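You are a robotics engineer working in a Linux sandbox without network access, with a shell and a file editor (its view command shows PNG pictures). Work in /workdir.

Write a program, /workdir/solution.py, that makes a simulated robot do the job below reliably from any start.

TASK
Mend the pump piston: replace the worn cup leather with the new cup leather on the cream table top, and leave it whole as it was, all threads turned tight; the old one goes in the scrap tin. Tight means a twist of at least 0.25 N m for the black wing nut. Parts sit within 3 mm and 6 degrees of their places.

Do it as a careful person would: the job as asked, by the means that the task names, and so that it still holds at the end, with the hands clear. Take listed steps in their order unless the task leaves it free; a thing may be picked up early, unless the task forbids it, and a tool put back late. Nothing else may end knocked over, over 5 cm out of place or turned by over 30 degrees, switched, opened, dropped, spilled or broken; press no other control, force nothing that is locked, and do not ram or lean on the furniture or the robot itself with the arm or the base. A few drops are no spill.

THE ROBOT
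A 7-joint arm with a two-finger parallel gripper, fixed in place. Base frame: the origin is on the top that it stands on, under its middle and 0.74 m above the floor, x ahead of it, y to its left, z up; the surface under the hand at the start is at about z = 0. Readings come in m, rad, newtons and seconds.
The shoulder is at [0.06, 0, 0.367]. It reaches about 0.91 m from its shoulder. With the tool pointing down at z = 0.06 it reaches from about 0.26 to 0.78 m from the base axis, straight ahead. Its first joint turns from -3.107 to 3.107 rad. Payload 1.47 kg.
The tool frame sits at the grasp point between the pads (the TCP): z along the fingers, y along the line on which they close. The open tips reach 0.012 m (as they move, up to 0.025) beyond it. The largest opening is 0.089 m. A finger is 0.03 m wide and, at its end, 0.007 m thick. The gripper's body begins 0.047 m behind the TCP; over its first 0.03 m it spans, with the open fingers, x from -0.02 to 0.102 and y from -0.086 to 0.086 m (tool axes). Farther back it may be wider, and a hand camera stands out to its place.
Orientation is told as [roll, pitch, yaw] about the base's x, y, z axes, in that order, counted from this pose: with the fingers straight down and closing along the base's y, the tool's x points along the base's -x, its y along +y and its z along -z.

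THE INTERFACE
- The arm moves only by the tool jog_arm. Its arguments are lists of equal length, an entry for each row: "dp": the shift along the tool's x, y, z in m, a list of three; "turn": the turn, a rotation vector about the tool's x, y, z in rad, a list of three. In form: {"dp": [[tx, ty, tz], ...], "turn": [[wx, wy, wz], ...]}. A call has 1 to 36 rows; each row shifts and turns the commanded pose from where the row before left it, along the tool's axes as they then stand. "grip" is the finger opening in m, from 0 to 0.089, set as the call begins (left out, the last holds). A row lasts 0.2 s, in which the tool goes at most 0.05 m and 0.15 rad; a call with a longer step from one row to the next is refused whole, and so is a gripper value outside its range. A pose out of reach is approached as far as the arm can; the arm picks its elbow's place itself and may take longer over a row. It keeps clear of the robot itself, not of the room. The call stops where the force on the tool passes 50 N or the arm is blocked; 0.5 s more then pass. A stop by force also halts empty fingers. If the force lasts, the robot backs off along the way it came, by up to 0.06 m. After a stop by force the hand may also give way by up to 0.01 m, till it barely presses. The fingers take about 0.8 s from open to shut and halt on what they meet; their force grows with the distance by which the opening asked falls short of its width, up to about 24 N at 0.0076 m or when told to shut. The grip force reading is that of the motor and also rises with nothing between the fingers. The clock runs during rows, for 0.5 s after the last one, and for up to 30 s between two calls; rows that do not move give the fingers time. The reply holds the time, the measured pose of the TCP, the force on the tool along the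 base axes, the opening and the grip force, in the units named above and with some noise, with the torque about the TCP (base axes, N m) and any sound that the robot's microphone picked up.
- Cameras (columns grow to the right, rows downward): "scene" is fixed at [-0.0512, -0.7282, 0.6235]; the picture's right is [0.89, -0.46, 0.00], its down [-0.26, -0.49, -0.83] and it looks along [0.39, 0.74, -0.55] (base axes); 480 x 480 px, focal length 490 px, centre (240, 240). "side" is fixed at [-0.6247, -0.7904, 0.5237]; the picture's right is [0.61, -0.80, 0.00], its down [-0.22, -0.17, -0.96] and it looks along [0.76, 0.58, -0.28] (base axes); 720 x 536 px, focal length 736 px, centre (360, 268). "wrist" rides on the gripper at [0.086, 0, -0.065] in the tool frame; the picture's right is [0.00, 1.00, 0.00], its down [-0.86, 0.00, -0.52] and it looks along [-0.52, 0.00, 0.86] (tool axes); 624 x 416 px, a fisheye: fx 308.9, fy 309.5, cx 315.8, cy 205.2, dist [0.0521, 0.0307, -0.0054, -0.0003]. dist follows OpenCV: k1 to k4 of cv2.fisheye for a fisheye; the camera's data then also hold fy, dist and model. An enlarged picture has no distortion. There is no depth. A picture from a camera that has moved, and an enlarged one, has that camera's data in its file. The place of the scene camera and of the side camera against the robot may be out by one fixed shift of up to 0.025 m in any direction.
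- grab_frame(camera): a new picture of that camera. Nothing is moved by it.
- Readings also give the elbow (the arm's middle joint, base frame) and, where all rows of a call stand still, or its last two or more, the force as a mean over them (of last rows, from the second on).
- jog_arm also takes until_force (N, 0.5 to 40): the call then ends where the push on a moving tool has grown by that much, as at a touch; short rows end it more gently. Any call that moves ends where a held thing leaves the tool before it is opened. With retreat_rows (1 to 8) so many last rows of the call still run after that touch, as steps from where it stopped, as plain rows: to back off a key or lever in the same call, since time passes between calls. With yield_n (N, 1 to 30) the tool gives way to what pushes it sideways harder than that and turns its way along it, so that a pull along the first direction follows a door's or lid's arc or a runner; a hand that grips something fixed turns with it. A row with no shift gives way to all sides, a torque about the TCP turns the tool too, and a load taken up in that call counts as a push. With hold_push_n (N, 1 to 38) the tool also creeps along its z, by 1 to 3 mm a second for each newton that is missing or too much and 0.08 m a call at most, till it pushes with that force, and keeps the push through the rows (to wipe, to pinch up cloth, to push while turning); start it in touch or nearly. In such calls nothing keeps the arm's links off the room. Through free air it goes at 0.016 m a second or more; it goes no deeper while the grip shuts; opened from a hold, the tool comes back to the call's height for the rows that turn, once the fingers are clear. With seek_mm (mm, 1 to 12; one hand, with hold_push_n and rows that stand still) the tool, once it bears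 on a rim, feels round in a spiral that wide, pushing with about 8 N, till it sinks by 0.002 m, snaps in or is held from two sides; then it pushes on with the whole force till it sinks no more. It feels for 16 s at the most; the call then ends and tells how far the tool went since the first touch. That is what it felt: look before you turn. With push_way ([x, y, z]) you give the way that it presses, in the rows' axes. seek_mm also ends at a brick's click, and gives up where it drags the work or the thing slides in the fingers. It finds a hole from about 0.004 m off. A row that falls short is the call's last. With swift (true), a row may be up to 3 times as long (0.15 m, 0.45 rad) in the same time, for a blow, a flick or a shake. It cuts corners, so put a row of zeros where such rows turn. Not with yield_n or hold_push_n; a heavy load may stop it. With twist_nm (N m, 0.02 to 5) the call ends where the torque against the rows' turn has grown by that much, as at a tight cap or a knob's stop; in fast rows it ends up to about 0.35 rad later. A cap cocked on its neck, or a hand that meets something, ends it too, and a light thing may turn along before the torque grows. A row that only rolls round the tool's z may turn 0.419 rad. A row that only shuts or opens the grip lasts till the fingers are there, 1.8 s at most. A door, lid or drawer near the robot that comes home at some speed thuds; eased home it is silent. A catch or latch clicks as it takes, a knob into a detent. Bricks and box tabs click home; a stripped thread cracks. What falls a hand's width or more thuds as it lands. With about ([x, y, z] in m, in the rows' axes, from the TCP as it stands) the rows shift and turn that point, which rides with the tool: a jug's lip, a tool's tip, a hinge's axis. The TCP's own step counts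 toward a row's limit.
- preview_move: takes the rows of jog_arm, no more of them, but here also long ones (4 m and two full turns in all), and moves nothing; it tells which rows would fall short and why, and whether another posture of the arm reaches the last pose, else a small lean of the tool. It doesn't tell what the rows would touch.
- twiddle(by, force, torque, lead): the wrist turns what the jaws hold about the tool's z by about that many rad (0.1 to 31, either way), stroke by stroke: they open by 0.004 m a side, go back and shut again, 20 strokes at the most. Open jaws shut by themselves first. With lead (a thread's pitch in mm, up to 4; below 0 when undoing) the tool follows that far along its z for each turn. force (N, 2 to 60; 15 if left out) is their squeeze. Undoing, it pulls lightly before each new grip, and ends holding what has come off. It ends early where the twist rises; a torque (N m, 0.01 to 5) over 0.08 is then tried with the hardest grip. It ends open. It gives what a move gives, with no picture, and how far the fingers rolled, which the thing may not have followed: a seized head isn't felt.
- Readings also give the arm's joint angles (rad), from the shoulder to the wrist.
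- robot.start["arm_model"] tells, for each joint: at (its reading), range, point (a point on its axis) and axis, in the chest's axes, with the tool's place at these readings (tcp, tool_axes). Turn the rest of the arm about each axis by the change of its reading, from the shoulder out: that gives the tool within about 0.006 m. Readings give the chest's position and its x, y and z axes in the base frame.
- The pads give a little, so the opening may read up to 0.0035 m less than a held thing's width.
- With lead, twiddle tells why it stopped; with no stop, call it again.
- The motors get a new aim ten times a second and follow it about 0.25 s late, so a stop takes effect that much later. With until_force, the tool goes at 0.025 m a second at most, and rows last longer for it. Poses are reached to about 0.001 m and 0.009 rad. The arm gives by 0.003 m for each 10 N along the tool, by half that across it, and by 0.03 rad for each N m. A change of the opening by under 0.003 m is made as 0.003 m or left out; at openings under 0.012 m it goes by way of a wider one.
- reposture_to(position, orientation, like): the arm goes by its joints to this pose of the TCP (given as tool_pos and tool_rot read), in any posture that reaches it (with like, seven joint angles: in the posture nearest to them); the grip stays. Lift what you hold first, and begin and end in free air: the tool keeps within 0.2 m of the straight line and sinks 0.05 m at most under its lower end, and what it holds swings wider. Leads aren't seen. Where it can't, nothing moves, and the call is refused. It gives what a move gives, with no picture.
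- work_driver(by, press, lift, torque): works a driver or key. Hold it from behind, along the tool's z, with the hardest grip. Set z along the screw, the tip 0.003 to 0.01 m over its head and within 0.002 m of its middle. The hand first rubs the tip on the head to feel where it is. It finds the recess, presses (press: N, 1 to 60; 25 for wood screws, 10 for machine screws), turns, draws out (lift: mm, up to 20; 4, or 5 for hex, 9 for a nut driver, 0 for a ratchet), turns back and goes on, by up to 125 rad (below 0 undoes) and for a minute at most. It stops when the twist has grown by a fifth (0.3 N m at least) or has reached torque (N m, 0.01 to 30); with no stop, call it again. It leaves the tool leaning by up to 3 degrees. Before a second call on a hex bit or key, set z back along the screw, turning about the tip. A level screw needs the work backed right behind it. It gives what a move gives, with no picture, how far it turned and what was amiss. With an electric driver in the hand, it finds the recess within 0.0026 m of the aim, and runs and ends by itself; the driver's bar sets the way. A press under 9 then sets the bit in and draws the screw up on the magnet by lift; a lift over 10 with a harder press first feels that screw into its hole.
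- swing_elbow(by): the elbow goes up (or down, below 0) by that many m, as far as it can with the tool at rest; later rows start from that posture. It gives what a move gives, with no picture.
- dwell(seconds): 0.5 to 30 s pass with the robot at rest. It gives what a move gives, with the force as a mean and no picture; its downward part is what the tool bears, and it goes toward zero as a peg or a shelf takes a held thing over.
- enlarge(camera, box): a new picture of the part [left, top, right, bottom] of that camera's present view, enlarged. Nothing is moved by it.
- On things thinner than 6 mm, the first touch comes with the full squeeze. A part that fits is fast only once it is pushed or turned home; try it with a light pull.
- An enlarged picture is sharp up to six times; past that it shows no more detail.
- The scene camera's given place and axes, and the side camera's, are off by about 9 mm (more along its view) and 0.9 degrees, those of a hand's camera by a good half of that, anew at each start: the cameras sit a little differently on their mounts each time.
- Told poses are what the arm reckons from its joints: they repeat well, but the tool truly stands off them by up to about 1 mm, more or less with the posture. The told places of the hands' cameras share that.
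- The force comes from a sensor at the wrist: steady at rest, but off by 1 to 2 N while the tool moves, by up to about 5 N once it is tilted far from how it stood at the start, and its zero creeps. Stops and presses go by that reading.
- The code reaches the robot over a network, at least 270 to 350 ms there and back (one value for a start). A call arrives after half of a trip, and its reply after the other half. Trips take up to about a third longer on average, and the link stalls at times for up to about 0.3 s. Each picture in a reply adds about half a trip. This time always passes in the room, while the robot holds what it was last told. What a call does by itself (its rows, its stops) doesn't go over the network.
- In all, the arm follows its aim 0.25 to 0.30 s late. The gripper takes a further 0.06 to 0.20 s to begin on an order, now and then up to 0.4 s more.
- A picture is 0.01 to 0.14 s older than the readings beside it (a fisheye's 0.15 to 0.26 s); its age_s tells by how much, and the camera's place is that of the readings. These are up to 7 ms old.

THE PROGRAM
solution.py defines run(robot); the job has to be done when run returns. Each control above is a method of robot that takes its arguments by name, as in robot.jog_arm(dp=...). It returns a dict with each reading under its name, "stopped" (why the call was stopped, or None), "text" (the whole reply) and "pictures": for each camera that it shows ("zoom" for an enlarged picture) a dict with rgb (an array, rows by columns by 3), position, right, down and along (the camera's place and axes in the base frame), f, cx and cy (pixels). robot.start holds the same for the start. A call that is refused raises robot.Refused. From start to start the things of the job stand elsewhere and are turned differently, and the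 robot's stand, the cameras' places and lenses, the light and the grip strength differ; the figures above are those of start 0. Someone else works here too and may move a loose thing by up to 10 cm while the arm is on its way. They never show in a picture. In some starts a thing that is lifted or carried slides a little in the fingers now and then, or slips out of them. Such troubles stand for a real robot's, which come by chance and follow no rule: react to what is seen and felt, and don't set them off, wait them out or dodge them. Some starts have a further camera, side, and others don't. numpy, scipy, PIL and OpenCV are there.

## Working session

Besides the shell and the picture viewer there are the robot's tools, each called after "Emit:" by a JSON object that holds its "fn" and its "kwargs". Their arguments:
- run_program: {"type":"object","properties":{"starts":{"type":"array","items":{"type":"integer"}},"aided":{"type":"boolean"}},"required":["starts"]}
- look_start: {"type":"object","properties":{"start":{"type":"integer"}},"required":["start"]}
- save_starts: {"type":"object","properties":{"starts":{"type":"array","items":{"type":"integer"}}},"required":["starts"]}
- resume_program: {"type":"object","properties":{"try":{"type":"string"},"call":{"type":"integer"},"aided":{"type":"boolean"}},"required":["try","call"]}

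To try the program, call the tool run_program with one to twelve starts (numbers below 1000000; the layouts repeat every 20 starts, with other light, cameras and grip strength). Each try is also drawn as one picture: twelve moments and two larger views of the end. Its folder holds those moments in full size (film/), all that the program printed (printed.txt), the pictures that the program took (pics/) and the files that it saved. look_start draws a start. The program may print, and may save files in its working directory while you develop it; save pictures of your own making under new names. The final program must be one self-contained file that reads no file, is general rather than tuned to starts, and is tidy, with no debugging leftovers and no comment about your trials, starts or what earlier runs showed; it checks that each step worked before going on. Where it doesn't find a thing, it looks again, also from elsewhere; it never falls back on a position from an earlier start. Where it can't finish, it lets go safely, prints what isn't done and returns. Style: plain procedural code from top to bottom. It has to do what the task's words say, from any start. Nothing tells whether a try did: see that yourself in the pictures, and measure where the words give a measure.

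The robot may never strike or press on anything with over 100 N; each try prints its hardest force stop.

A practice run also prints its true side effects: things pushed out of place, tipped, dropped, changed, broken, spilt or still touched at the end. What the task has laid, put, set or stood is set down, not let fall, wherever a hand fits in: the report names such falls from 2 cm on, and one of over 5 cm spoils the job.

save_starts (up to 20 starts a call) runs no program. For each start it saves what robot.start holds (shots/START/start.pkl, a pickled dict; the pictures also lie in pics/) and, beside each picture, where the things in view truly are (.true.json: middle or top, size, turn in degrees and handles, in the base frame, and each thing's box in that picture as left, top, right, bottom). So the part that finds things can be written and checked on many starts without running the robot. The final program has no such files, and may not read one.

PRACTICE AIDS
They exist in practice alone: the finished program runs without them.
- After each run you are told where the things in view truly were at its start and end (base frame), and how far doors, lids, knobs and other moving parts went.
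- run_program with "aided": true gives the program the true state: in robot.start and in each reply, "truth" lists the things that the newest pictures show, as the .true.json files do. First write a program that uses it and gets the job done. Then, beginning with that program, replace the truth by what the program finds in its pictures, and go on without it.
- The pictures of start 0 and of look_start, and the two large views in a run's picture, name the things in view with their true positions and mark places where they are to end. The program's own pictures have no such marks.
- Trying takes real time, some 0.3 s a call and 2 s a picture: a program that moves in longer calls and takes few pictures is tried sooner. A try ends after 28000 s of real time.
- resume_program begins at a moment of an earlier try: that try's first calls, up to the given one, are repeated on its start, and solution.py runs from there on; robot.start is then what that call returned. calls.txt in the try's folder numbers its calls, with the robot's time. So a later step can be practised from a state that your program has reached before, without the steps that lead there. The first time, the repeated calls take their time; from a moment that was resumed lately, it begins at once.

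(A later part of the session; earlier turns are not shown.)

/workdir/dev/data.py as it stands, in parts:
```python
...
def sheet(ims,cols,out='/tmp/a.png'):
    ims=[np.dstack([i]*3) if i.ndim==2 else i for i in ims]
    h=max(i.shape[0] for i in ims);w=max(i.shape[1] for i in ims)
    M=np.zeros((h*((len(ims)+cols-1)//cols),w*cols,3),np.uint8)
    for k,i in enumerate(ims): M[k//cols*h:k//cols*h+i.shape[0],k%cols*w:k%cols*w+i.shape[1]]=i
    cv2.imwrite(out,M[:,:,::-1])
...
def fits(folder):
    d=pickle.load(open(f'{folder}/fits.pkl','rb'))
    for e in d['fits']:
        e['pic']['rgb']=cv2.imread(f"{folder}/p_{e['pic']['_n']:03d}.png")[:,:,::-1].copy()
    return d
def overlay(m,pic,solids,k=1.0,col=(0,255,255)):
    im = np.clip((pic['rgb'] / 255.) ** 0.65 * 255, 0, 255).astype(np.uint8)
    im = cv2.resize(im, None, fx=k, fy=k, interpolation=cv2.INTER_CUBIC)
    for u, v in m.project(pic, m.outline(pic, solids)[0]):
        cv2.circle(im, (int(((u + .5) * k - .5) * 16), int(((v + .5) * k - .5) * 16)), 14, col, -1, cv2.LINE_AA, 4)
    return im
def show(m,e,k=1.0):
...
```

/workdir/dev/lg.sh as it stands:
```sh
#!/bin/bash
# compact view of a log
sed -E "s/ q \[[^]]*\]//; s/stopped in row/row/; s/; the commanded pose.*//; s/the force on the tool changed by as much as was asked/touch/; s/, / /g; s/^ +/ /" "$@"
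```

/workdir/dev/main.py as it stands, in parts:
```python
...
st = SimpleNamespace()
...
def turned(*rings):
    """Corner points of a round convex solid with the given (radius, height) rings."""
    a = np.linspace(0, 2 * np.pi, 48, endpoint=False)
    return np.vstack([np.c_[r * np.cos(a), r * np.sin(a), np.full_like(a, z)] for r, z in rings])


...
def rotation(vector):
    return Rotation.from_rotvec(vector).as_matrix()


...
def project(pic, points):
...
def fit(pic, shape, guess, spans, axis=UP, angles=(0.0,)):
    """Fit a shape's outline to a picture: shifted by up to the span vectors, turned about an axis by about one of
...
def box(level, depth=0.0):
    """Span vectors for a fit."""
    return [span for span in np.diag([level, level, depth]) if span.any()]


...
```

```bash
cd /workdir; echo == 109; awk '/>bring/{n++} n>=7' runs/013_start109/log.txt | dev/lg.sh | grep -v "candidates" | cut -c1-170 | head -42; echo == 110; awk '/>bring/{n++} n>=2' runs/013_start110/log.txt | dev/lg.sh | cut -c1-210 | grep -v "^ [<>]" | head -34
```

```text
== 109
>bring ['brass spacer' 'fit_on_rod' 'seated']
 >locate ['brass spacer']
 >look_at ['brass spacer' [0.3682 -0.0157 0.0] 0.014]
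 #195 376.3 13  [0.3682 -0.016 0.1804] [-0.002 0.002 3.093] F [0.2 0.0 0.0] M 0.01 w 0.0717 
 FIT #196 [0.3687 -0.0158 0.0] ang 0.000 score 0.89 0.0s ('brass spacer' [0.369 -0.016 0.013] -48.0 0)
 <look_at True 
 <locate None 
 >pick_up ['brass spacer' []]
 #197 378.0 2 {'grip': 0.062} [0.3684 -0.0158 0.1794] [-0.002 0.0 3.091] F [-0.2 0.1 0.2] M 0.01 w 0.0616 
 #198 380.0 4  [0.3691 -0.0161 0.072] [0.003 -0.002 3.089] F [0.1 0.1 0.3] M 0.02 w 0.0616 
 #199 382.6 9 {'until_force': 4} [0.3689 -0.0165 0.0368] [0.003 -0.002 3.089] F [0.0 0.3 0.3] M 0.01 w 0.0616 
 #200 384.2 2 {'grip': 0.0} [0.3688 -0.0163 0.0369] [0.005 0.0 3.089] F [-0.06 0.34 0.47] M 0.01 w 0.0448 
 >take_hold ['brass spacer']
 <take_hold True foot [-0.0001 -0.0006 0.0369] lean 0.000
 <pick_up True 
 #201 386.4 5  [0.3686 -0.0164 0.1805] [-0.005 -0.002 3.089] F [-0.3 0.1 -2.3] M 0.01 w 0.0448 
 >slide_onto_rod [0.044 -1.5576]
 #202 387.7 13  [0.4106 -0.0114 0.1805] [0.002 -0.005 2.761] F [0.0 0.2 0.0] M 0.01 w 0.0104 STOP row 3: the held thing left the tool
 #203 389.7 2 {'grip': 0.072} [0.4107 -0.0114 0.1803] [0.0 -0.005 2.761] F [-0.18 0.17 0.21] M 0.01 w 0.072 
 <slide_onto_rod False 
 #204 391.3 2 {'grip': 0.062} [0.4107 -0.0114 0.1803] [0.0 -0.005 2.761] F [-0.19 0.16 0.21] M 0.01 w 0.0616 
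 >locate ['brass spacer']
 >look_at ['brass spacer' [0.4106 -0.0114 0.0] 0.014]
 #205 392.5 2  [0.4107 -0.0114 0.1803] [0.0 -0.005 2.761] F [-0.2 0.1 0.0] M 0.01 w 0.0616 
 FIT #206 [0.3946 -0.0083 0.0] ang 0.000 score 0.11 0.0s ('brass spacer' [0.358 -0.036 0.023] 175.0 90)
 <look_at False 
 #207 395.5 5  [0.4098 -0.0108 0.32] [0.0 0.302 3.112] F [0.0 0.1 0.1] M 0.01 w 0.0619 
 >sightings ['brass spacer' ['pic'] [0.4106 -0.0114 0.0] 0.25]
 <sightings [[0.3566 -0.0334 0.0]] 
 >look_at ['brass spacer' [0.3566 -0.0334 0.0] 0.014]
 #209 397.8 5  [0.3569 -0.0335 0.1796] [0.004 -0.001 3.032] F [-0.1 0.4 0.3] M 0.01 w 0.0619 
 FIT #210 [0.3604 -0.0454 0.0] ang 0.000 score 0.15 0.0s ('brass spacer' [0.358 -0.036 0.023] 175.0 90)
 <look_at False 
 >look_at ['brass spacer' [0.5586 0.0066 0.0] 0]
 #211 401.7 13  [0.559 0.0059 0.1795] [0.002 0.0 1.578] F [-0.3 0.0 0.0] M 0.01 w 0.0619 
 FIT #212 [0.559 0.0049 0.0433] ang 0.000 score 0.33 0.0s ('cup leather' [0.559 0.007 0.048] -153.0 0)
 <look_at False 
 #213 404.0 5  [0.5581 0.0053 0.3207] [0.0 0.0 1.579] F [0.0 0.4 0.4] M 0.01 w 0.0619 
 #214 409.6 24 {'grip': 0.089} [0.2245 0.3859 0.4209] [0.0 0.555 -1.972] F [0.0 -0.1 0.5] M 0.02 w 0.0888 
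 #216 412.5 8 {'grip': 0.089} [0.4203 0.2153 0.4198] [-0.002 0.548 -2.604] F [0.0 -0.1 0.4] M 0.03 w 0.0888 
 #218 415.4 8 {'grip': 0.089} [0.4791 -0.0374 0.42] [-0.003 0.55 3.056] F [0.0 0.2 0.4] M 0.02 w 0.0888 
 #220 418.2 8 {'grip': 0.089} [0.3744 -0.276 0.4209] [0.0 0.552 2.419] F [-0.1 0.0 0.2] M 0.03 w 0.0888 
== 110
>bring ['iron keeper' 'park' 'off_rod']
 #107 225.7 16  [0.4 -0.3904 0.179] [0.005 -0.006 0.714] F [-0.1 -0.1 0.6] M 0.01 w 0.0375 
 FIT #108 [0.3994 -0.3902 0.074] ang 0.000 score 0.80 0.0s ('cup leather' [0.4 -0.39 0.078] -180.0 0)
 #109 227.5 2 {'grip': 0.062} [0.3988 -0.3907 0.1796] [-0.002 0.005 0.714] F [0.0 -0.5 0.2] M 0.0 w 0.0615 
 #110 228.8 2  [0.3991 -0.3893 0.1458] [0.002 -0.003 0.719] F [0.0 -0.3 0.6] M 0.0 w 0.0615 
 #111 231.5 9 {'until_force': 4} [0.3994 -0.3907 0.1107] [0.002 -0.003 0.719] F [-0.2 -0.2 0.5] M 0.01 w 0.0615 
 #112 233.7 2 {'grip': 0.0} [0.3993 -0.3906 0.1109] [-0.004 -0.004 0.714] F [-0.08 -0.14 0.69] M 0.0 w 0.0455 
 #113 235.1 3  [0.3998 -0.3905 0.1799] [0.005 -0.004 0.714] F [0.0 -0.5 -1.8] M 0.0 w 0.0447 
 #114 238.6 13  [0.2406 -0.2521 0.1794] [0.0 -0.002 2.189] F [-0.1 -0.4 -2.0] M 0.01 w 0.0447 
 FIT #115 [0.2409 -0.2526 0.1554] ang 0.001 score 0.83 0.1s ('iron keeper' [0.241 -0.251 0.154] -100.0 0)
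 #116 241.1 4  [0.24 -0.2518 0.0811] [0.004 0.002 2.196] F [-0.4 0.0 -2.2] M 0.01 w 0.0447 
 #117 244.1 12 {'until_force': 4} [0.2393 -0.2522 0.0372] [0.004 -0.009 2.194] F [0.0 -0.4 -2.1] M 0.0 w 0.0447 STOP row 11: touch
 #118 245.8 2 {'grip': 0.062} [0.2394 -0.2523 0.0374] [0.004 -0.009 2.194] F [-0.21 -0.4 0.05] M 0.0 w 0.0615 
 #119 247.7 5  [0.239 -0.2529 0.1794] [-0.005 -0.007 2.195] F [-0.1 -0.3 0.6] M -0.01 w 0.0615 
 #120 248.9 2  [0.2392 -0.2525 0.1797] [0.003 -0.007 2.194] F [0.0 -0.3 0.6] M 0.0 w 0.0615 
 FIT #121 [0.2385 -0.2515 0.0] ang 0.000 score 0.78 0.0s ('iron keeper' [0.239 -0.252 0.012] -99.0 0)
<bring None 
>bring ['upper leather' 'park' 'off_rod']
 #122 252.9 13  [0.3987 -0.3906 0.1806] [0.0 -0.002 0.712] F [0.0 -0.3 0.6] M 0.0 w 0.0615 
 FIT #123 [0.3988 -0.3907 0.0703] ang 0.000 score 0.83 0.0s ('cup leather' [0.4 -0.39 0.078] 180.0 0)
 #124 254.7 2 {'grip': 0.072} [0.3995 -0.3901 0.1796] [0.0 -0.002 0.712] F [-0.2 -0.3 0.4] M 0.0 w 0.0715 
 #125 256.1 3  [0.3989 -0.3902 0.1339] [0.0 0.003 0.719] F [0.0 -0.4 0.5] M 0.0 w 0.0715 
 #126 258.8 9 {'until_force': 4} [0.3989 -0.3905 0.0987] [0.0 0.002 0.717] F [0.0 -0.4 0.6] M 0.0 w 0.0715 
 #127 261.0 2 {'grip': 0.0} [0.3991 -0.3904 0.0993] [0.0 0.002 0.717] F [-0.13 -0.37 1.07] M 0.0 w 0.0508 
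 #128 262.6 4  [0.3985 -0.3904 0.1795] [0.0 0.002 0.717] F [0.1 -0.4 0.4] M 0.0 w 0.0508 
 #129 265.4 10  [0.2136 -0.465 0.1794] [-0.004 0.002 1.74] F [0.0 -0.7 0.4] M -0.01 w 0.0272 STOP row 10: the held thing left the tool
 #130 267.6 2 {'grip': 0.072} [0.2137 -0.465 0.1793] [-0.004 0.002 1.74] F [-0.09 -0.42 0.63] M 0.0 w 0.072 
 #131 268.8 2 {'grip': 0.072} [0.2137 -0.465 0.1793] [-0.004 0.002 1.74] F [-0.08 -0.43 0.63] M 0.0 w 0.072 
 #132 270.1 2  [0.2138 -0.465 0.1802] [-0.003 0.002 1.738] F [-0.2 -0.3 0.5] M -0.01 w 0.072 
 FIT #133 [0.2045 -0.4724 0.0] ang 0.000 score 0.08 0.0s
 #134 272.4 5  [0.2141 -0.4649 0.3202] [0.005 0.299 1.896] F [-0.1 -0.7 0.2] M 0.0 w 0.072 
 #136 274.8 5  [0.1834 -0.4714 0.1791] [-0.004 -0.002 1.824] F [0.3 -0.3 0.7] M 0.0 w 0.072 
 FIT #137 [0.1824 -0.4688 0.0] ang 0.000 score 0.38 0.0s
 #138 278.2 10  [0.3996 -0.3891 0.1797] [0.002 0.152 0.712] F [0.0 -0.5 0.8] M -0.01 w 0.072 
```

```bash
cd /workdir; cat > /tmp/v3.py <<'E'
import sys; sys.path.insert(0,'/workdir/dev')
import main as m, data, numpy as np, cv2
ims=[]
for r,ns in (('013_start110',(133,135,137)),('013_start109',(206,208,210))):
    d=data.fits('/workdir/runs/'+r)
    for e in d['fits']:
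        if e['pic']['_n'] in ns:
            ims.append(data.fit(data.show(m,e),500)); print(e['pic']['_n'],[(t['name'],t.get('centre'),t.get('tilt')) for t in e['pic']['_truth']])
data.sheet(ims,3)
E
python3 /tmp/v3.py;  awk '/#138 /{f=1} f' runs/013_start110/log.txt | dev/lg.sh | cut -c1-150 | grep -v "^ [<>]" | awk 'NR<12 || NR%45==0'
```

```text
133 []
135 []
137 []
206 [('valve cage', [0.559, 0.007, 0.028], 0), ('cup leather', [0.559, 0.007, 0.048], 0), ('brass spacer', [0.358, -0.036, 0.023], 90), ('cup leather', [0.607, -0.169, 0.008], 0), ('iron keeper', [0.538, 0.175, 0.012], 0), ('black wing nut', [0.438, 0.096, 0.01], 0), ('worn cup leather', [0.698, 0.257, 0.012], 0), ('scrap tin', None, None), ('tallow pot', [0.254, -0.297, 0.031], 0), ('scrap tin', [0.697, 0.257, 0.018], 0)]
208 [('valve cage', [0.559, 0.007, 0.028], 0), ('cup leather', [0.559, 0.007, 0.048], 0), ('brass spacer', [0.358, -0.036, 0.023], 90), ('cup leather', [0.607, -0.169, 0.008], 0), ('iron keeper', [0.538, 0.175, 0.012], 0), ('black wing nut', [0.438, 0.096, 0.01], 0), ('worn cup leather', [0.698, 0.257, 0.012], 0), ('scrap tin', None, None), ('tallow pot', [0.254, -0.297, 0.031], 0)]
210 [('valve cage', [0.559, 0.007, 0.028], 0), ('cup leather', [0.559, 0.007, 0.048], 0), ('brass spacer', [0.358, -0.036, 0.023], 90), ('cup leather', [0.607, -0.169, 0.008], 0), ('iron keeper', [0.538, 0.175, 0.012], 0), ('black wing nut', [0.438, 0.096, 0.01], 0), ('worn cup leather', [0.698, 0.257, 0.012], 0), ('scrap tin', None, None), ('tallow pot', [0.254, -0.297, 0.031], 0)]
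 #138 278.2 10  [0.3996 -0.3891 0.1797] [0.002 0.152 0.712] F [0.0 -0.5 0.8] M -0.01 w 0.072 
 FIT #139 [0.3938 -0.4042 0.0815] ang 0.000 score 0.36 0.0s
 #140 280.5 5  [0.3992 -0.3891 0.3209] [-0.002 0.15 0.714] F [0.0 -0.6 0.8] M -0.01 w 0.072 
 #141 283.6 11 {'grip': 0.089} [0.1521 -0.4103 0.4198] [0.002 0.55 1.79] F [0.1 -1.2 0.4] M -0.01 w 0.0887 
 #143 286.5 8 {'grip': 0.089} [0.3754 -0.2751 0.4195] [0.007 0.552 2.426] F [0.1 -1.3 -0.1] M 0.02 w 0.0887 
 #145 289.8 8 {'grip': 0.089} [0.4776 -0.0375 0.4215] [-0.007 0.55 3.051] F [0.0 -0.7 -0.4] M 0.01 w 0.0887 
 #147 292.7 8 {'grip': 0.089} [0.4195 0.2164 0.4193] [0.007 0.548 -2.597] F [-0.3 0.1 -0.4] M -0.04 w 0.0887 
 #149 295.6 8 {'grip': 0.089} [0.2237 0.3856 0.4214] [0.0 0.555 -1.972] F [-0.2 -0.3 -0.3] M -0.02 w 0.0887 
 #151 304.7 36  [0.1903 -0.2718 0.2367] [0.003 0.128 2.018] F [0.0 -0.9 0.3] M 0.0 w 0.0887 
 #152 307.9 12  [0.1796 -0.472 0.18] [0.005 -0.002 1.821] F [0.2 -0.8 0.3] M 0.0 w 0.0887 
 FIT #153 [0.1824 -0.4689 0.0] ang 0.000 score 0.38 0.0s
 #193 489.9 36  [0.1565 -0.3678 0.1784] [-0.004 -0.003 1.829] F [-0.3 -0.9 0.6] M 0.0 w 0.0887 
 #238 852.3 36  [0.0942 -0.2014 0.1789] [-0.004 -0.003 1.7] F [-0.1 -0.7 0.6] M -0.01 w 0.0887 
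 #283 1214.7 36  [0.0434 -0.2027 0.1789] [-0.002 -0.003 1.51] F [0.3 -1.2 1.0] M -0.01 w 0.0887 
 #328 1574.9 36  [0.0426 -0.2029 0.1792] [-0.002 -0.004 1.318] F [0.3 -1.0 1.5] M -0.02 w 0.0887 
 #373 1937.5 36  [0.0426 -0.2029 0.1792] [-0.002 -0.004 1.318] F [0.3 -1.1 1.3] M 0.01 w 0.0887 
 #418 2300.0 36  [0.0426 -0.2029 0.1791] [-0.002 -0.004 1.3] F [1.0 -1.2 1.8] M 0.04 w 0.0887 
 #463 2662.2 36  [0.0412 -0.2022 0.1791] [0.0 0.0 1.084] F [1.3 -1.3 1.9] M 0.03 w 0.0887 
 #508 3024.8 36  [0.0412 -0.2022 0.1791] [0.0 0.0 1.084] F [1.3 -0.7 2.5] M 0.03 w 0.0887 
 #553 3387.2 36  [0.0412 -0.2022 0.179] [0.001 -0.002 1.049] F [0.9 -1.2 2.2] M 0.02 w 0.0887 
```

View /tmp/a.png

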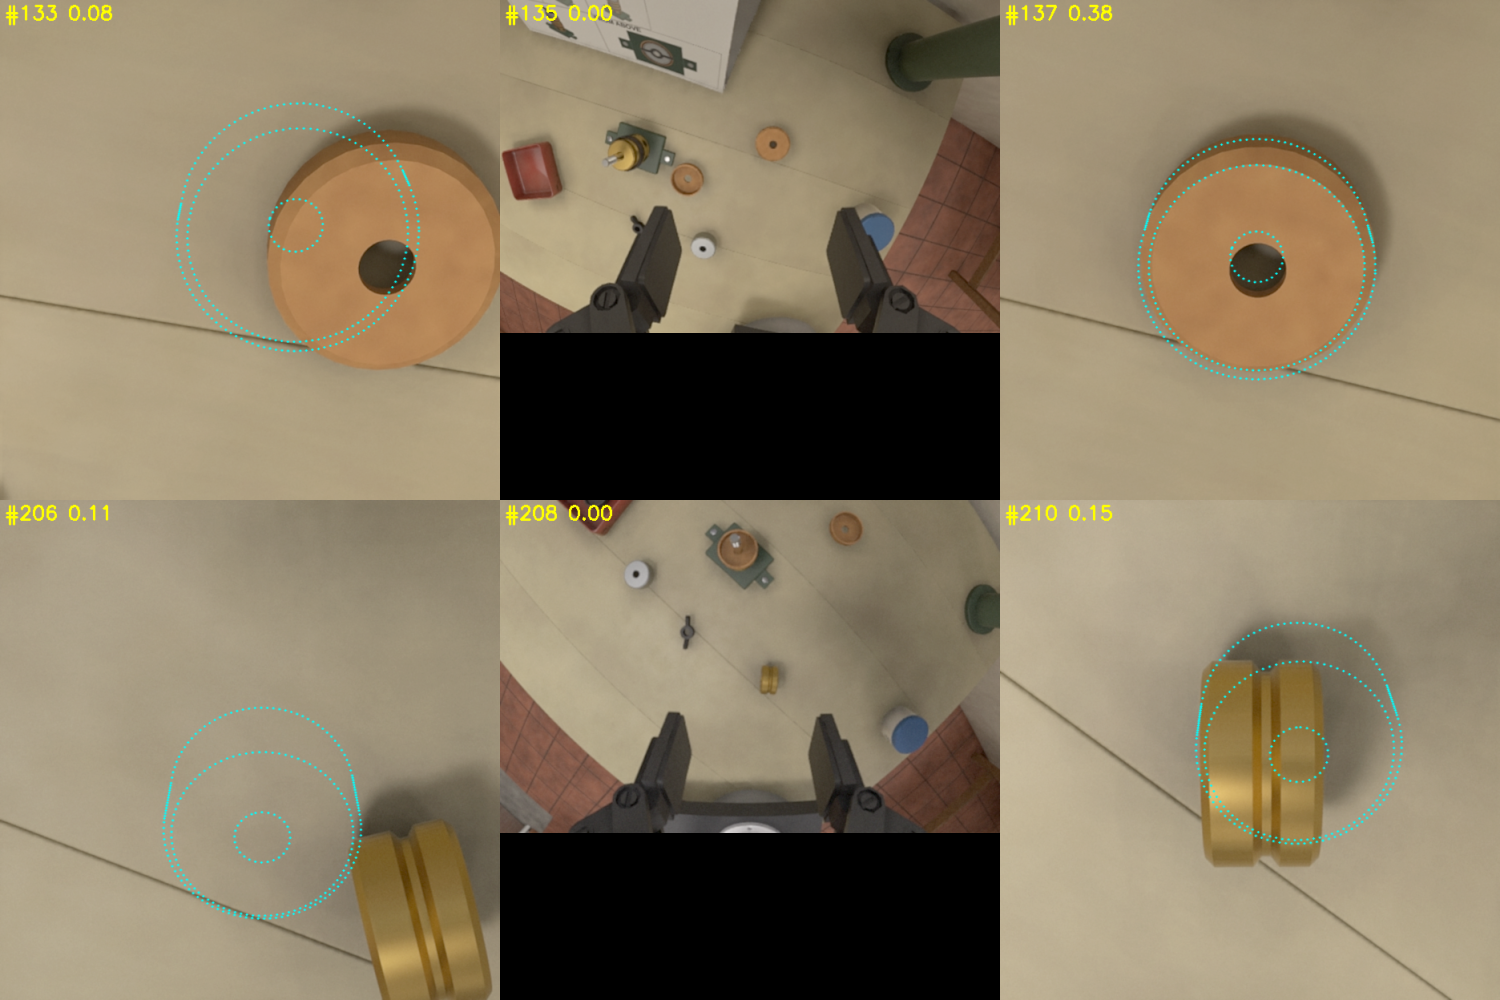

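```bash
cd /workdir; cat > dev/summ.py <<'E'
"""One line per try: the troubles and retries seen in its log."""
import sys,re,glob,numpy as np
for f in sorted(sum([glob.glob(f'/workdir/runs/{a}*/log.txt') for a in sys.argv[1:]],[])):
    ev=[];item='';n='';hold=None;seeks=0
    for l in open(f):
        s=l.strip()
        if s.startswith('#'):
            n=s.split()[0]
            if 'left the tool' in s: ev.append(f'{n} DROP {item}')
            if 'passed its limit' in s or 'blocked' in s: ev.append(f'{n} FORCE')
            if 'out of reach' in s and not (ev and 'short' in ev[-1]): ev.append(f'{n} short')
            if 'heard' in s: ev.append(n+' '+s[s.index('heard'):][:30])
            if 'seek_mm' in s: seeks+=1
        if s.startswith('>bring'): item=s.split("'")[1].split()[0]+('v' if 'fit_on' in s else '^')
        m=re.search(r'foot \[(.*)\] lean (\S+)',s)
        if m:
            v=np.r_[eval(m[1]),float(m[2])]
            if 'take_hold' in s: hold=v
            elif hold is not None:
                d=v-hold
                if abs(d[:3]).max()>0.0025 or abs(d[3])>0.06: ev.append(f'{n} slid {item} x{d[0]*1e3:.0f} z{d[2]*1e3:.0f} a{d[3]:.2f}')
                hold=v
        m=re.match(r'<(\w+) False',s)
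        if m and m[1] not in ('nut_lifts','take_hold','screw_on'): ev.append(f'{n} !{m[1]} {item}')
        if s.startswith('>stand_up') or s.startswith('>turn_over'): ev.append(f'{n} TURN {item}')
    print(f.split('/')[3],'seeks',seeks,'|','; '.join(ev[:14]),'...' if len(ev)>14 else '')
E
python3 dev/summ.py 012 013; cat > /tmp/v4.py <<'E'
import sys; sys.path.insert(0,'/workdir/dev')
import main as m, data, numpy as np, cv2
d=data.fits('/workdir/runs/013_start103'); ims=[]
for e in d['fits']:
    if 'out' in e and len(e['shape'])==3 and np.ptp(np.vstack(e['shape'])[:,2])>0.02 and len(ims)<8:
        im=np.clip((e['pic']['rgb'] / 255.) ** 0.65 * 255, 0, 255).astype(np.uint8); ims.append(data.fit(im[100:524,100:524],400))
data.sheet(ims,4)
E
python3 /tmp/v4.py
```

```text
012_start60 seeks 3 | #106 slid wing^ x-3 z1 a-0.03; #138 slid upper^ x-1 z2 a-0.07; #171 slid worn^ x-0 z2 a-0.07; #189 slid newv x-2 z3 a-0.01; #208 slid brassv x-2 z3 a-0.00; #221 !pick_up upperv; #224 !look_at upperv; #235 slid upperv x-3 z2 a-0.02; #254 slid ironv x-1 z3 a0.01 
012_start74 seeks 2 | #168 slid worn^ x-1 z3 a-0.03; #185 slid newv x-2 z3 a-0.02; #185 !slide_onto_rod newv; #221 slid brassv x0 z3 a0.00; #255 slid ironv x-0 z3 a-0.00; #271 slid wingv x-4 z5 a0.01; #279 !start_thread wingv; #288 !start_thread wingv; #295 !start_thread wingv; #298 !look_at wingv; #302 !look_at wingv; #304 !look_at wingv; #306 !look_at wingv; #320 !look_at wingv ...
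012_start77 seeks 3 | #100 slid wing^ x-2 z2 a0.06; #163 slid worn^ x-1 z3 a-0.01; #180 slid newv x0 z4 a-0.03; #197 slid brassv x-1 z3 a0.01; #213 !pick_up upperv; #216 !look_at upperv; #227 slid upperv x-2 z3 a-0.06; #242 slid ironv x-1 z3 a0.01; #259 slid wingv x-4 z3 a0.01; #266 !start_thread wingv; #267 heard: thud; #271 FORCE; #273 !start_thread wingv; #276 !look_at wingv ...
013_start101 seeks 4 | #173 slid worn^ x1 z1 a-0.07; #186 short; #201 !pick_up newv; #207 short; #222 !pick_up newv 
013_start102 seeks 0 | #115 DROP iron^; #176 slid worn^ x-1 z0 a0.16; #178 short; #187 !set_down worn^; #192 short; #201 !set_down worn^; #204 slid worn^ x-1 z3 a0.07; #206 short; #215 !set_down worn^ 
013_start103 seeks 3 | #179 !pick_up newv; #182 !look_at newv 
013_start104 seeks 3 | #120 DROP iron^; #120 heard: thud; #121 !set_down iron^; #121 !park iron^; #123 !look_at iron^; #182 slid worn^ x-2 z1 a0.11; #217 slid brassv x1 z5 a0.00; #269 !slide_onto_rod wingv; #269 !start_thread wingv 
013_start105 seeks 4 |  
013_start106 seeks 3 |  
013_start107 seeks 7 | #173 !pick_up newv; #176 !look_at newv; #259 slid wingv x2 z-3 a-0.01 
013_start108 seeks 4 | #169 slid worn^ x2 z-8 a-0.03; #221 slid upperv x1 z-3 a-0.00 
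013_start109 seeks 1 | #202 DROP brassv; #202 heard: thud; #203 !slide_onto_rod brassv; #205 !look_at brassv; #209 !look_at brassv; #211 !look_at brassv; #224 !look_at brassv; #239 !look_at brassv 
013_start110 seeks 0 | #129 DROP upper^; #129 heard: thud; #130 !set_down upper^; #130 !park upper^; #132 !look_at upper^; #136 !look_at upper^; #138 !look_at upper^; #152 !look_at upper^; #155 short; #158 !look_at upper^; #160 !look_at upper^; #162 !look_at upper^; #177 !look_at upper^; #575 !look_at upper^ ...
013_start111 seeks 4 | #237 !pick_up ironv; #240 !look_at ironv 
013_start112 seeks 3 | #141 DROP brass^; #241 DROP ironv; #268 DROP wingv; #271 !look_at wingv; #275 !look_at wingv; #277 !look_at wingv; #279 !look_at wingv; #292 !look_at wingv 
```

View /tmp/a.png

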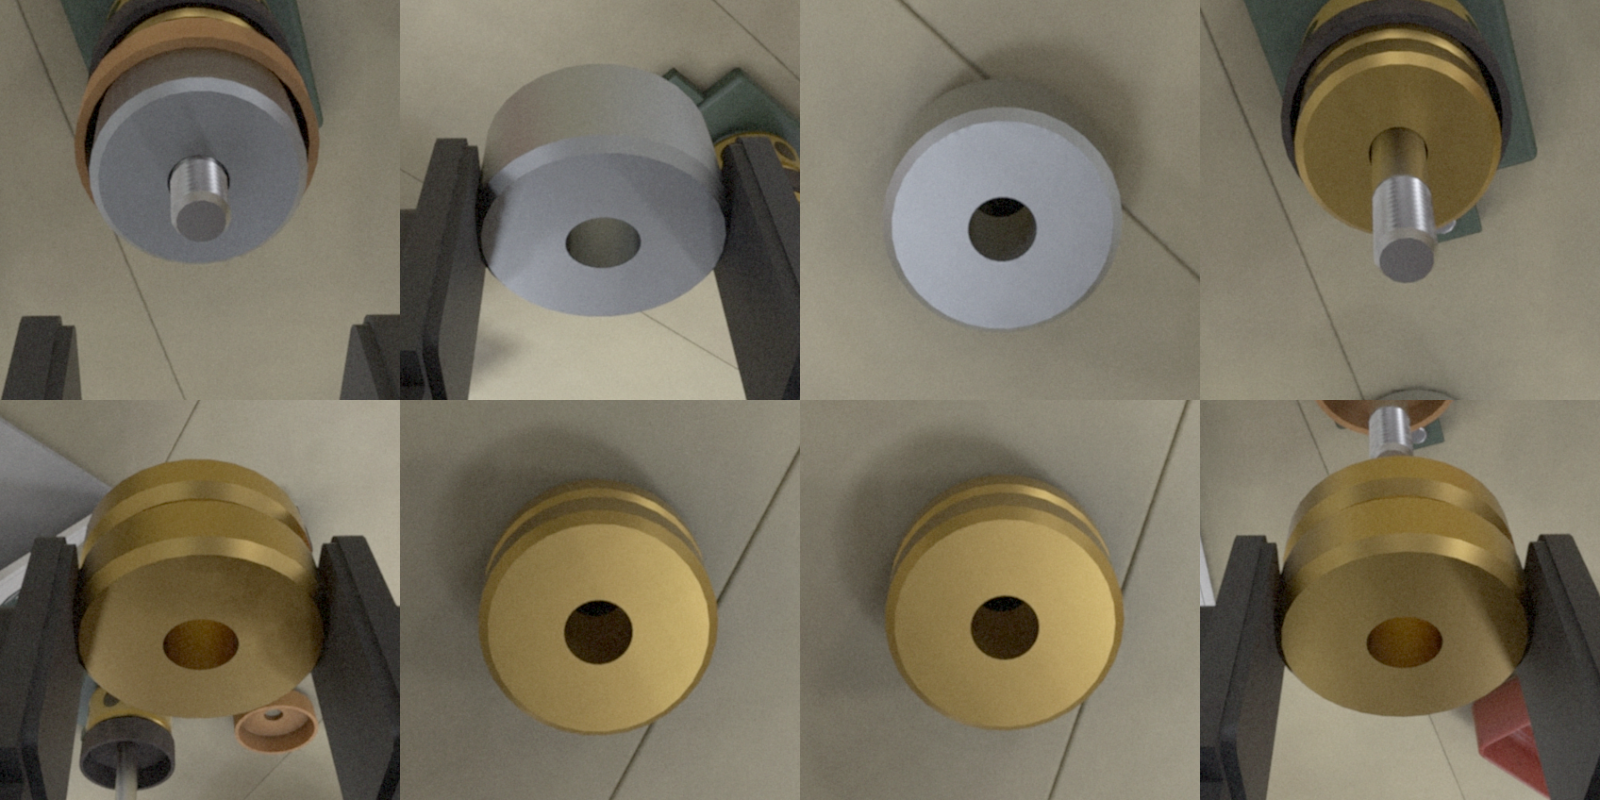

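```bash
cd /workdir; c() { awk -v a="#$2 " -v b="#$3 " 'index($0,a){f=1} f{print} index($0,b){exit}' runs/013_start$1/log.txt | dev/lg.sh | grep -v "^ [<>]\(cand\|sight\|loc\|look\|take\)" | cut -c1-${4:-165}; echo; }; c 102 113 119;  c 104 118 128; c 112 139 145; c 112 239 246; c 112 266 272; c 112 292 300; c 104 264 272
```

```text
 #113 250.1 9 {'until_force': 4} [0.1342 -0.2765 0.1101] [0.0 0.0 0.262] F [-0.1 -0.2 0.5] M 0.0 w 0.0616 
 #114 252.4 2 {'grip': 0.0} [0.1342 -0.2766 0.1098] [0.0 0.0 0.262] F [0.02 0.11 0.7] M 0.0 w 0.0464 
 <pick_up True 
 #115 253.9 3  [0.1347 -0.2763 0.18] [-0.003 0.0 0.261] F [0.4 -0.3 0.2] M 0.0 w 0.0245 STOP row 3: the held thing left the tool
 #116 256.0 2 {'grip': 0.072} [0.1348 -0.2763 0.1799] [-0.003 0.0 0.261] F [0.33 -0.29 0.16] M 0.0 w 0.0716 
 #117 257.5 2 {'grip': 0.062} [0.1348 -0.2763 0.1798] [-0.003 0.0 0.261] F [0.34 -0.3 0.18] M 0.0 w 0.0616 
 #118 258.8 2  [0.1348 -0.2763 0.1799] [-0.003 0.0 0.261] F [0.4 -0.3 0.1] M 0.0 w 0.0616 
 FIT #119 [0.1353 -0.2767 0.0736] ang 0.000 score 0.79 0.0s ('cup leather' [0.135 -0.277 0.078] -135.0 0)

 #118 243.6 2 {'grip': 0.0} [0.3403 -0.0995 0.1111] [0.002 0.0 1.229] F [-0.3 0.01 0.35] M 0.0 w 0.0456 
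 <pick_up True 
 #119 245.0 3  [0.3403 -0.0996 0.1802] [-0.005 0.0 1.227] F [0.0 0.0 -2.4] M 0.01 w 0.0456 
 >park []
 >free_spot ['iron keeper']
 <free_spot [0.4266 -0.2248 0.0] 
 >set_down [[0.4266 -0.2248 0.0] -1.0 0.0]
 #120 247.5 9  [0.4256 -0.2245 0.1786] [0.002 -0.007 2.145] F [-0.4 -0.1 0.1] M 0.0 w 0.0304 STOP row 9: the held thing left the tool
 #121 249.3 2 {'grip': 0.072} [0.4256 -0.2248 0.1785] [0.002 -0.007 2.145] F [-0.29 0.06 0.15] M 0.01 w 0.0716 
 <set_down False 
 <park False 
 #122 250.7 2 {'grip': 0.062} [0.4256 -0.2248 0.1785] [0.002 -0.007 2.145] F [-0.3 0.06 0.14] M 0.0 w 0.0616 
 #123 252.0 2  [0.4261 -0.2241 0.1807] [0.002 -0.007 2.145] F [-0.5 0.2 0.2] M 0.0 w 0.0616 
 FIT #124 [0.4204 -0.2143 0.0] ang 0.000 score 0.08 0.0s ('iron keeper' [0.488 -0.118 0.012] -20.0 180)
 #125 254.5 6  [0.4253 -0.2246 0.3196] [-0.002 0.302 2.59] F [-0.1 0.2 0.0] M -0.01 w 0.0616 
 #127 259.4 18  [0.4828 -0.1183 0.1796] [0.003 0.003 0.473] F [-0.2 0.1 0.4] M 0.01 w 0.0616 
 FIT #128 [0.4877 -0.1185 0.0] ang 0.000 score 0.83 0.0s ('iron keeper' [0.488 -0.118 0.012] -20.0 180)

 #139 284.8 8 {'until_force': 4} [0.3001 -0.389 0.0806] [0.003 0.003 0.553] F [0.0 -0.5 -0.1] M -0.01 w 0.0615 
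 #140 287.1 2 {'grip': 0.0} [0.3002 -0.3891 0.0808] [0.004 -0.003 0.553] F [0.07 -0.35 -0.14] M 0.01 w 0.0464 
 <pick_up True 
 #141 288.5 4  [0.2993 -0.3884 0.1796] [-0.004 -0.002 0.555] F [-0.2 0.0 -0.1] M 0.0 w 0.0168 STOP row 4: the held thing left the tool
 #142 291.0 2 {'grip': 0.072} [0.2995 -0.3888 0.18] [-0.002 -0.003 0.555] F [-0.02 -0.32 -0.1] M 0.0 w 0.072 
 #143 292.5 2 {'grip': 0.062} [0.2995 -0.3888 0.18] [-0.002 -0.003 0.555] F [-0.02 -0.33 -0.13] M -0.01 w 0.0619 
 #144 293.8 2  [0.2988 -0.3879 0.1799] [-0.002 -0.003 0.555] F [0.1 -0.6 -0.2] M -0.01 w 0.0619 
 FIT #145 [0.2994 -0.3887 0.044] ang 0.000 score 0.78 0.0s ('worn cup leather' [0.3 -0.389 0.048] -179.0 0)

 #239 476.6 2  [0.1988 -0.2763 0.0374] [-0.003 0.005 1.59] F [-0.1 -0.7 0.2] M 0.0 w 0.0615 
 #240 478.8 2 {'grip': 0.0} [0.1991 -0.2764 0.0375] [-0.002 0.005 1.59] F [-0.02 -0.55 0.67] M 0.0 w 0.0456 
 <pick_up True 
 #241 480.6 5  [0.1991 -0.2768 0.1451] [-0.002 0.004 1.59] F [-0.8 0.0 0.0] M 0.0 w 0.0111 STOP row 4: the held thing left the tool
 #242 482.6 2 {'grip': 0.072} [0.199 -0.2767 0.1451] [0.002 0.002 1.59] F [0.01 -0.23 -0.37] M 0.0 w 0.0725 
 #243 484.3 2 {'grip': 0.062} [0.199 -0.2767 0.1451] [0.002 0.002 1.59] F [0.02 -0.22 -0.37] M 0.0 w 0.0624 
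 #244 485.6 2  [0.1989 -0.2768 0.1802] [0.0 0.002 1.59] F [-0.4 -0.5 -0.3] M 0.0 w 0.0624 
 #245 486.9 2  [0.1989 -0.2767 0.1801] [0.002 0.002 1.59] F [-0.3 -0.5 -0.2] M 0.0 w 0.0624 
 FIT #246 [0.2123 -0.2892 0.0] ang 0.000 score 0.88 0.0s ('iron keeper' [0.213 -0.29 0.012] -136.0 0)

 #266 524.1 8 {'until_force': 4} [0.3571 -0.2496 0.0277] [0.007 -0.002 1.648] F [0.0 -0.5 0.0] M 0.0 w 0.0384 
 #267 525.8 2 {'grip': 0.0} [0.3571 -0.2497 0.0278] [0.007 -0.002 1.648] F [-0.05 -0.55 0.06] M 0.0 w 0.0212 
 <pick_up True 
 #268 527.6 5  [0.3564 -0.249 0.1795] [-0.003 0.002 1.646] F [-0.5 -0.3 -0.1] M 0.0 w 0.0 STOP row 5: the held thing left the tool
 #269 529.7 2 {'grip': 0.072} [0.3564 -0.249 0.1794] [-0.004 0.0 1.648] F [-0.12 -0.34 -0.25] M 0.0 w 0.072 
 #270 531.4 2 {'grip': 0.038} [0.3565 -0.2491 0.1794] [-0.004 0.0 1.648] F [-0.13 -0.35 -0.26] M 0.0 w 0.038 
 #271 532.6 2  [0.3564 -0.249 0.1803] [-0.005 0.0 1.648] F [0.1 -0.3 -0.4] M 0.0 w 0.038 
 FIT #272 [0.3438 -0.2587 0.0] ang 0.002 score 0.17 0.1s ('black wing nut' [0.351 -0.278 0.01] -42.0 0)

 #292 569.1 15  [0.4695 -0.0407 0.1807] [0.004 0.001 3.049] F [-0.2 -0.4 -0.2] M 0.0 w 0.0888 
 FIT #293 [0.4766 -0.0482 0.0] ang 0.313 score 0.11 0.1s ('black wing nut' [0.351 -0.278 0.01] -42.0 0)
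 #294 572.6 10  [0.3556 -0.275 0.179] [0.0 -0.004 1.937] F [0.0 -0.5 -0.3] M -0.01 w 0.0888 
 FIT #295 [0.3506 -0.2785 0.0] ang 2.411 score 0.78 0.1s ('black wing nut' [0.351 -0.278 0.01] -42.0 0)
 >pick_up ['wing nut' []]
 #296 575.0 2 {'grip': 0.038} [0.3507 -0.2782 0.1797] [0.0 0.002 2.021] F [0.1 -0.5 -0.4] M 0.01 w 0.0376 
 #297 576.8 4  [0.3501 -0.2787 0.0632] [0.0 0.0 2.021] F [0.0 -0.3 -0.1] M 0.0 w 0.0376 
 #298 579.5 9 {'until_force': 4} [0.3514 -0.2779 0.0286] [-0.002 0.002 2.013] F [0.0 -0.3 -0.2] M -0.01 w 0.0376 
 #299 580.8 2  [0.3511 -0.2793 0.0276] [0.001 0.0 2.023] F [0.2 -0.5 0.1] M 0.0 w 0.0376 
 #300 582.1 2  [0.3504 -0.2785 0.0274] [0.0 0.002 2.014] F [0.0 -0.6 -0.1] M 0.0 w 0.0376 

 #264 517.5 8 {'grip': 0.038} [0.4033 0.0344 0.1805] [-0.005 0.152 3.047] F [-0.4 0.0 -0.2] M -0.01 w 0.0376 
 #265 519.1 4  [0.4027 0.0351 0.0631] [0.004 0.15 3.049] F [-0.1 0.0 -0.2] M -0.01 w 0.0376 
 #266 521.5 8 {'until_force': 4} [0.4037 0.0348 0.0292] [-0.003 0.15 3.047] F [-0.2 0.0 -0.1] M 0.01 w 0.0376 
 #267 523.2 2 {'grip': 0.0} [0.4036 0.0348 0.0292] [-0.003 0.15 3.047] F [-0.13 0.0 -0.03] M 0.0 w 0.0212 
 <pick_up True 
 #268 525.0 5  [0.4038 0.0349 0.1796] [0.0 0.147 3.047] F [-0.2 0.1 -0.6] M -0.01 w 0.0212 
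 >screw_on []
 >start_thread [1.2283 -1.9133]
 >slide_onto_rod [0.108 1.2283]
 #269 528.2 12  [0.3406 -0.0983 0.18] [0.0 -0.001 -1.916] F [-0.2 0.0 -0.6] M -0.01 w 0.0212 
 >check_grip []
 FIT #270 [0.3411 -0.0979 0.1606] ang 0.002 score 0.61 0.1s ('black wing nut' [0.341 -0.098 0.161] 93.0 9)
 <check_grip True foot [-0.0008 0.0003 0.0288] lean 0.148
 <slide_onto_rod False 
 <start_thread False 
 <screw_on False 
 >park []
 >free_spot ['wing nut']
 <free_spot [0.4083 0.0349 0.0] 
 >set_down [[0.4083 0.0349 0.0] 0.7 0.0]
 #271 531.0 6  [0.4089 0.0364 0.1799] [0.0 0.004 -2.438] F [-0.4 -0.2 -0.6] M 0.0 w 0.0212 
 >check_grip []
 FIT #272 [0.4096 0.0366 0.1611] ang -0.013 score 0.60 0.1s ('black wing nut' [0.409 0.037 0.161] 63.0 8)
```

```bash
cd /workdir; c() { awk -v a="#$2 " -v b="#$3 " 'index($0,a){f=1} f{print} index($0,b){exit}' runs/013_start$1/log.txt | dev/lg.sh | grep "FIT\|foot" | cut -c1-165; echo; }; c 108 163 172; c 108 216 223; c 104 177 184; c 104 212 220; c 107 255 261; c 101 168 175; cat > /tmp/v5.py <<'E'
import sys; sys.path.insert(0,'/workdir/dev')
import main as m, data, numpy as np, cv2
ims=[]
for r,ns in (('013_start104',(128,129,130,131,132,133,134,135,136,137,183)),('013_start108',(170,222)),('013_start112',(246,274,272))):
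    d=data.fits('/workdir/runs/'+r)
    for e in d['fits']:
        if e['pic']['_n'] in ns:
            if r[-3:]=='104' and e['pic']['_n']<180 or e['pic']['_n']==246: e.pop('out',0)
            ims.append(data.fit(data.show(m,e),400))
data.sheet(ims[:8],4)
E
python3 /tmp/v5.py
```

```text
 <take_hold True foot [0.0005 0.0004 0.0304] lean -0.003
 FIT #168 [0.2894 0.1068 0.0] ang 1.623 score 0.93 0.1s ('scrap tin' [0.289 0.106 0.004] -86.0 None)
 FIT #170 [0.2904 0.1069 0.1645] ang 0.025 score 0.64 0.1s ('worn cup leather' [0.289 0.107 0.163] 60.0 2)
 <check_grip True foot [0.0021 0.0 0.0227] lean -0.028

 <take_hold True foot [-0.0003 0.0 0.0291] lean 0.005
 FIT #222 [0.2888 -0.1513 0.1622] ang 0.001 score 0.74 0.1s ('cup leather' [0.29 -0.151 0.162] -89.0 0)
 <check_grip True foot [0.0004 0.0003 0.0265] lean 0.004

 <take_hold True foot [0.0003 0.0005 0.0302] lean 0.007
 FIT #181 [0.2886 0.2324 0.0] ang 0.873 score 0.91 0.1s ('scrap tin' [0.289 0.232 0.004] -130.0 None)
 FIT #183 [0.2879 0.2331 0.1564] ang -0.114 score 0.70 0.1s ('worn cup leather' [0.288 0.233 0.157] 1.0 6)
 <check_grip True foot [-0.0015 0.0 0.0312] lean 0.121

 <take_hold True foot [-0.0002 -0.0004 0.0368] lean -0.002
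 FIT #218 [0.3387 -0.1011 0.1504] ang 0.000 score 0.83 0.1s ('brass spacer' [0.339 -0.1 0.149] -94.0 0)
 <check_grip True foot [0.0004 -0.0 0.0414] lean -0.002

 <take_hold True foot [-0.0 0.0006 0.0276] lean -0.000
 FIT #260 [0.3381 0.35 0.1637] ang 0.008 score 0.66 0.1s ('black wing nut' [0.34 0.349 0.161] 165.0 1)
 <check_grip True foot [0.0015 -0.0002 0.0247] lean -0.008

 <take_hold True foot [-0.0006 -0.0001 0.0302] lean -0.002
 FIT #172 [0.3121 0.0191 0.0] ang 1.453 score 0.83 0.1s ('scrap tin' [0.312 0.019 0.004] -96.0 None)
 FIT #174 [0.3127 0.0183 0.1568] ang 0.072 score 0.69 0.1s ('worn cup leather' [0.313 0.018 0.157] 33.0 5)
 <check_grip True foot [0.0007 -0.0002 0.0312] lean -0.074
```

View /tmp/a.png

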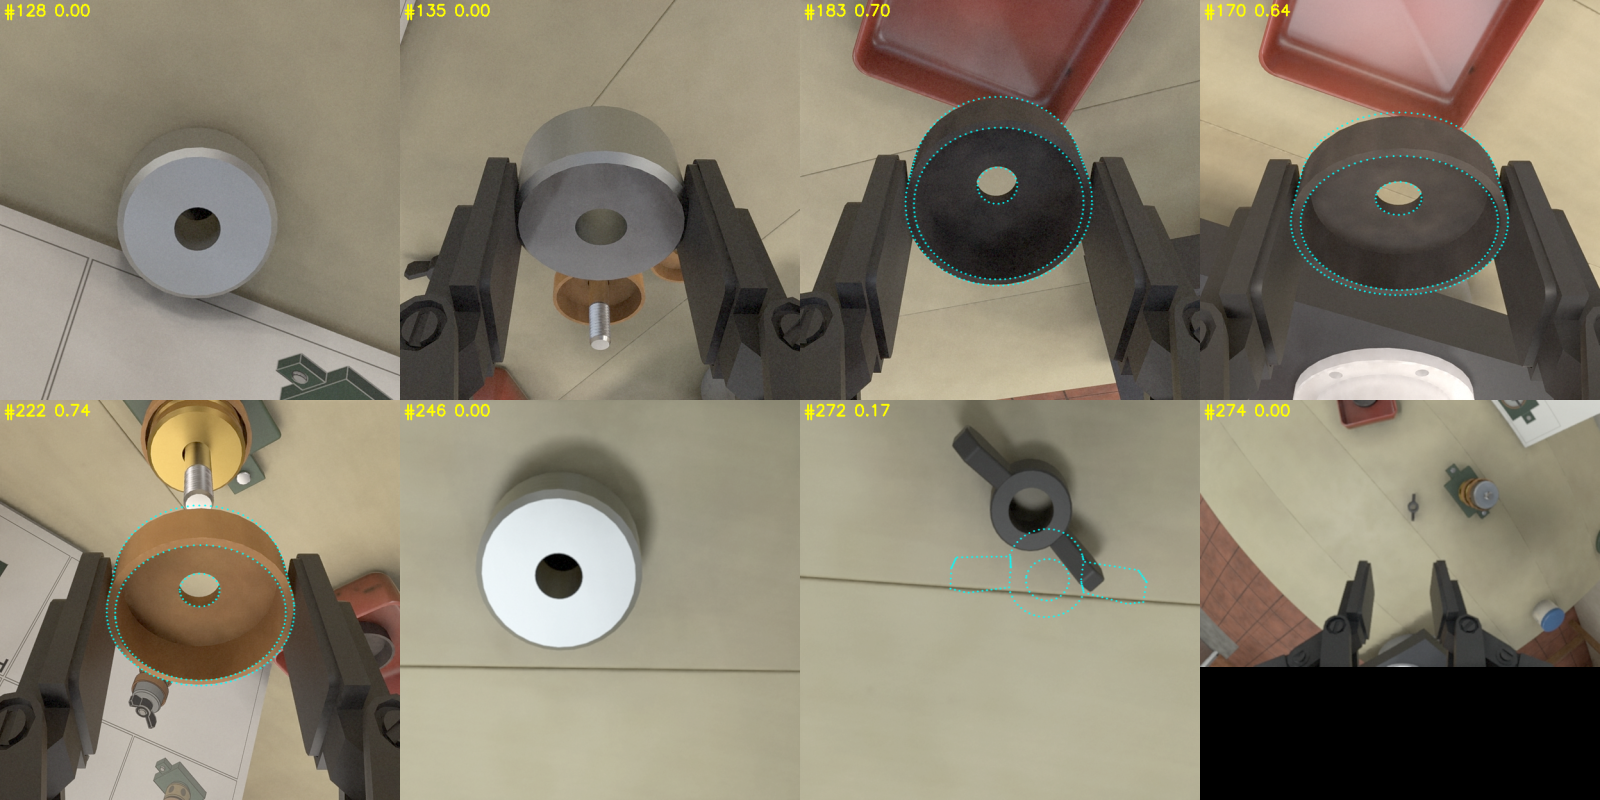

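```bash
cd /workdir; cat > /tmp/v6.py <<'E'
import sys; sys.path.insert(0,'/workdir/dev')
import main as m, data, numpy as np, cv2
UP=m.UP
d=data.fits('/workdir/runs/013_start109'); m.st.mount=d['mount']; ims=[]
e=[e for e in d['fits'] if e['pic']['_n']==210][0]
R0=m.rotation([0,np.pi/2,0]); body=[m.turned((.0215,.013),(.0235,.011),(.0235,-.011),(.0215,-.013))]
p,a,s=m.fit(e['pic'],[b@R0.T for b in body],np.array([.358,-.036,.0233]),m.box(.004),UP,np.arange(0,3.2,.1)); print(p,a,s)
R=m.rotation(a*UP)@R0
def draw(pic,R,p,zs,k):
    im=data.overlay(m,pic,[b@R.T+p for b in body],k)
    for z,c in zs:
        for u,v in m.project(pic,m.turned((.0235,z))@R.T+p): cv2.circle(im,(int(u*k),int(v*k)),2,c,-1)
    return im
Z=[(.0025,(255,0,0)),(-.0025,(0,0,255))]
ims.append(draw(e['pic'],R,p,Z,2)[300:940,300:940])
d=data.fits('/workdir/runs/013_start103'); m.st.mount=d['mount']
E=[e for e in d['fits'] if 'out' in e and e['pic']['_hand']=='brass spacer']
ims.append(draw(E[0]['pic'],np.eye(3),E[0]['out'][0],Z,2)[250:890,300:940])
data.sheet(ims,2)
E
python3 /tmp/v6.py
```

```text
[ 0.35768543 -0.03656269  0.0233    ] 1.4739013911602705 0.8505092263221741
```

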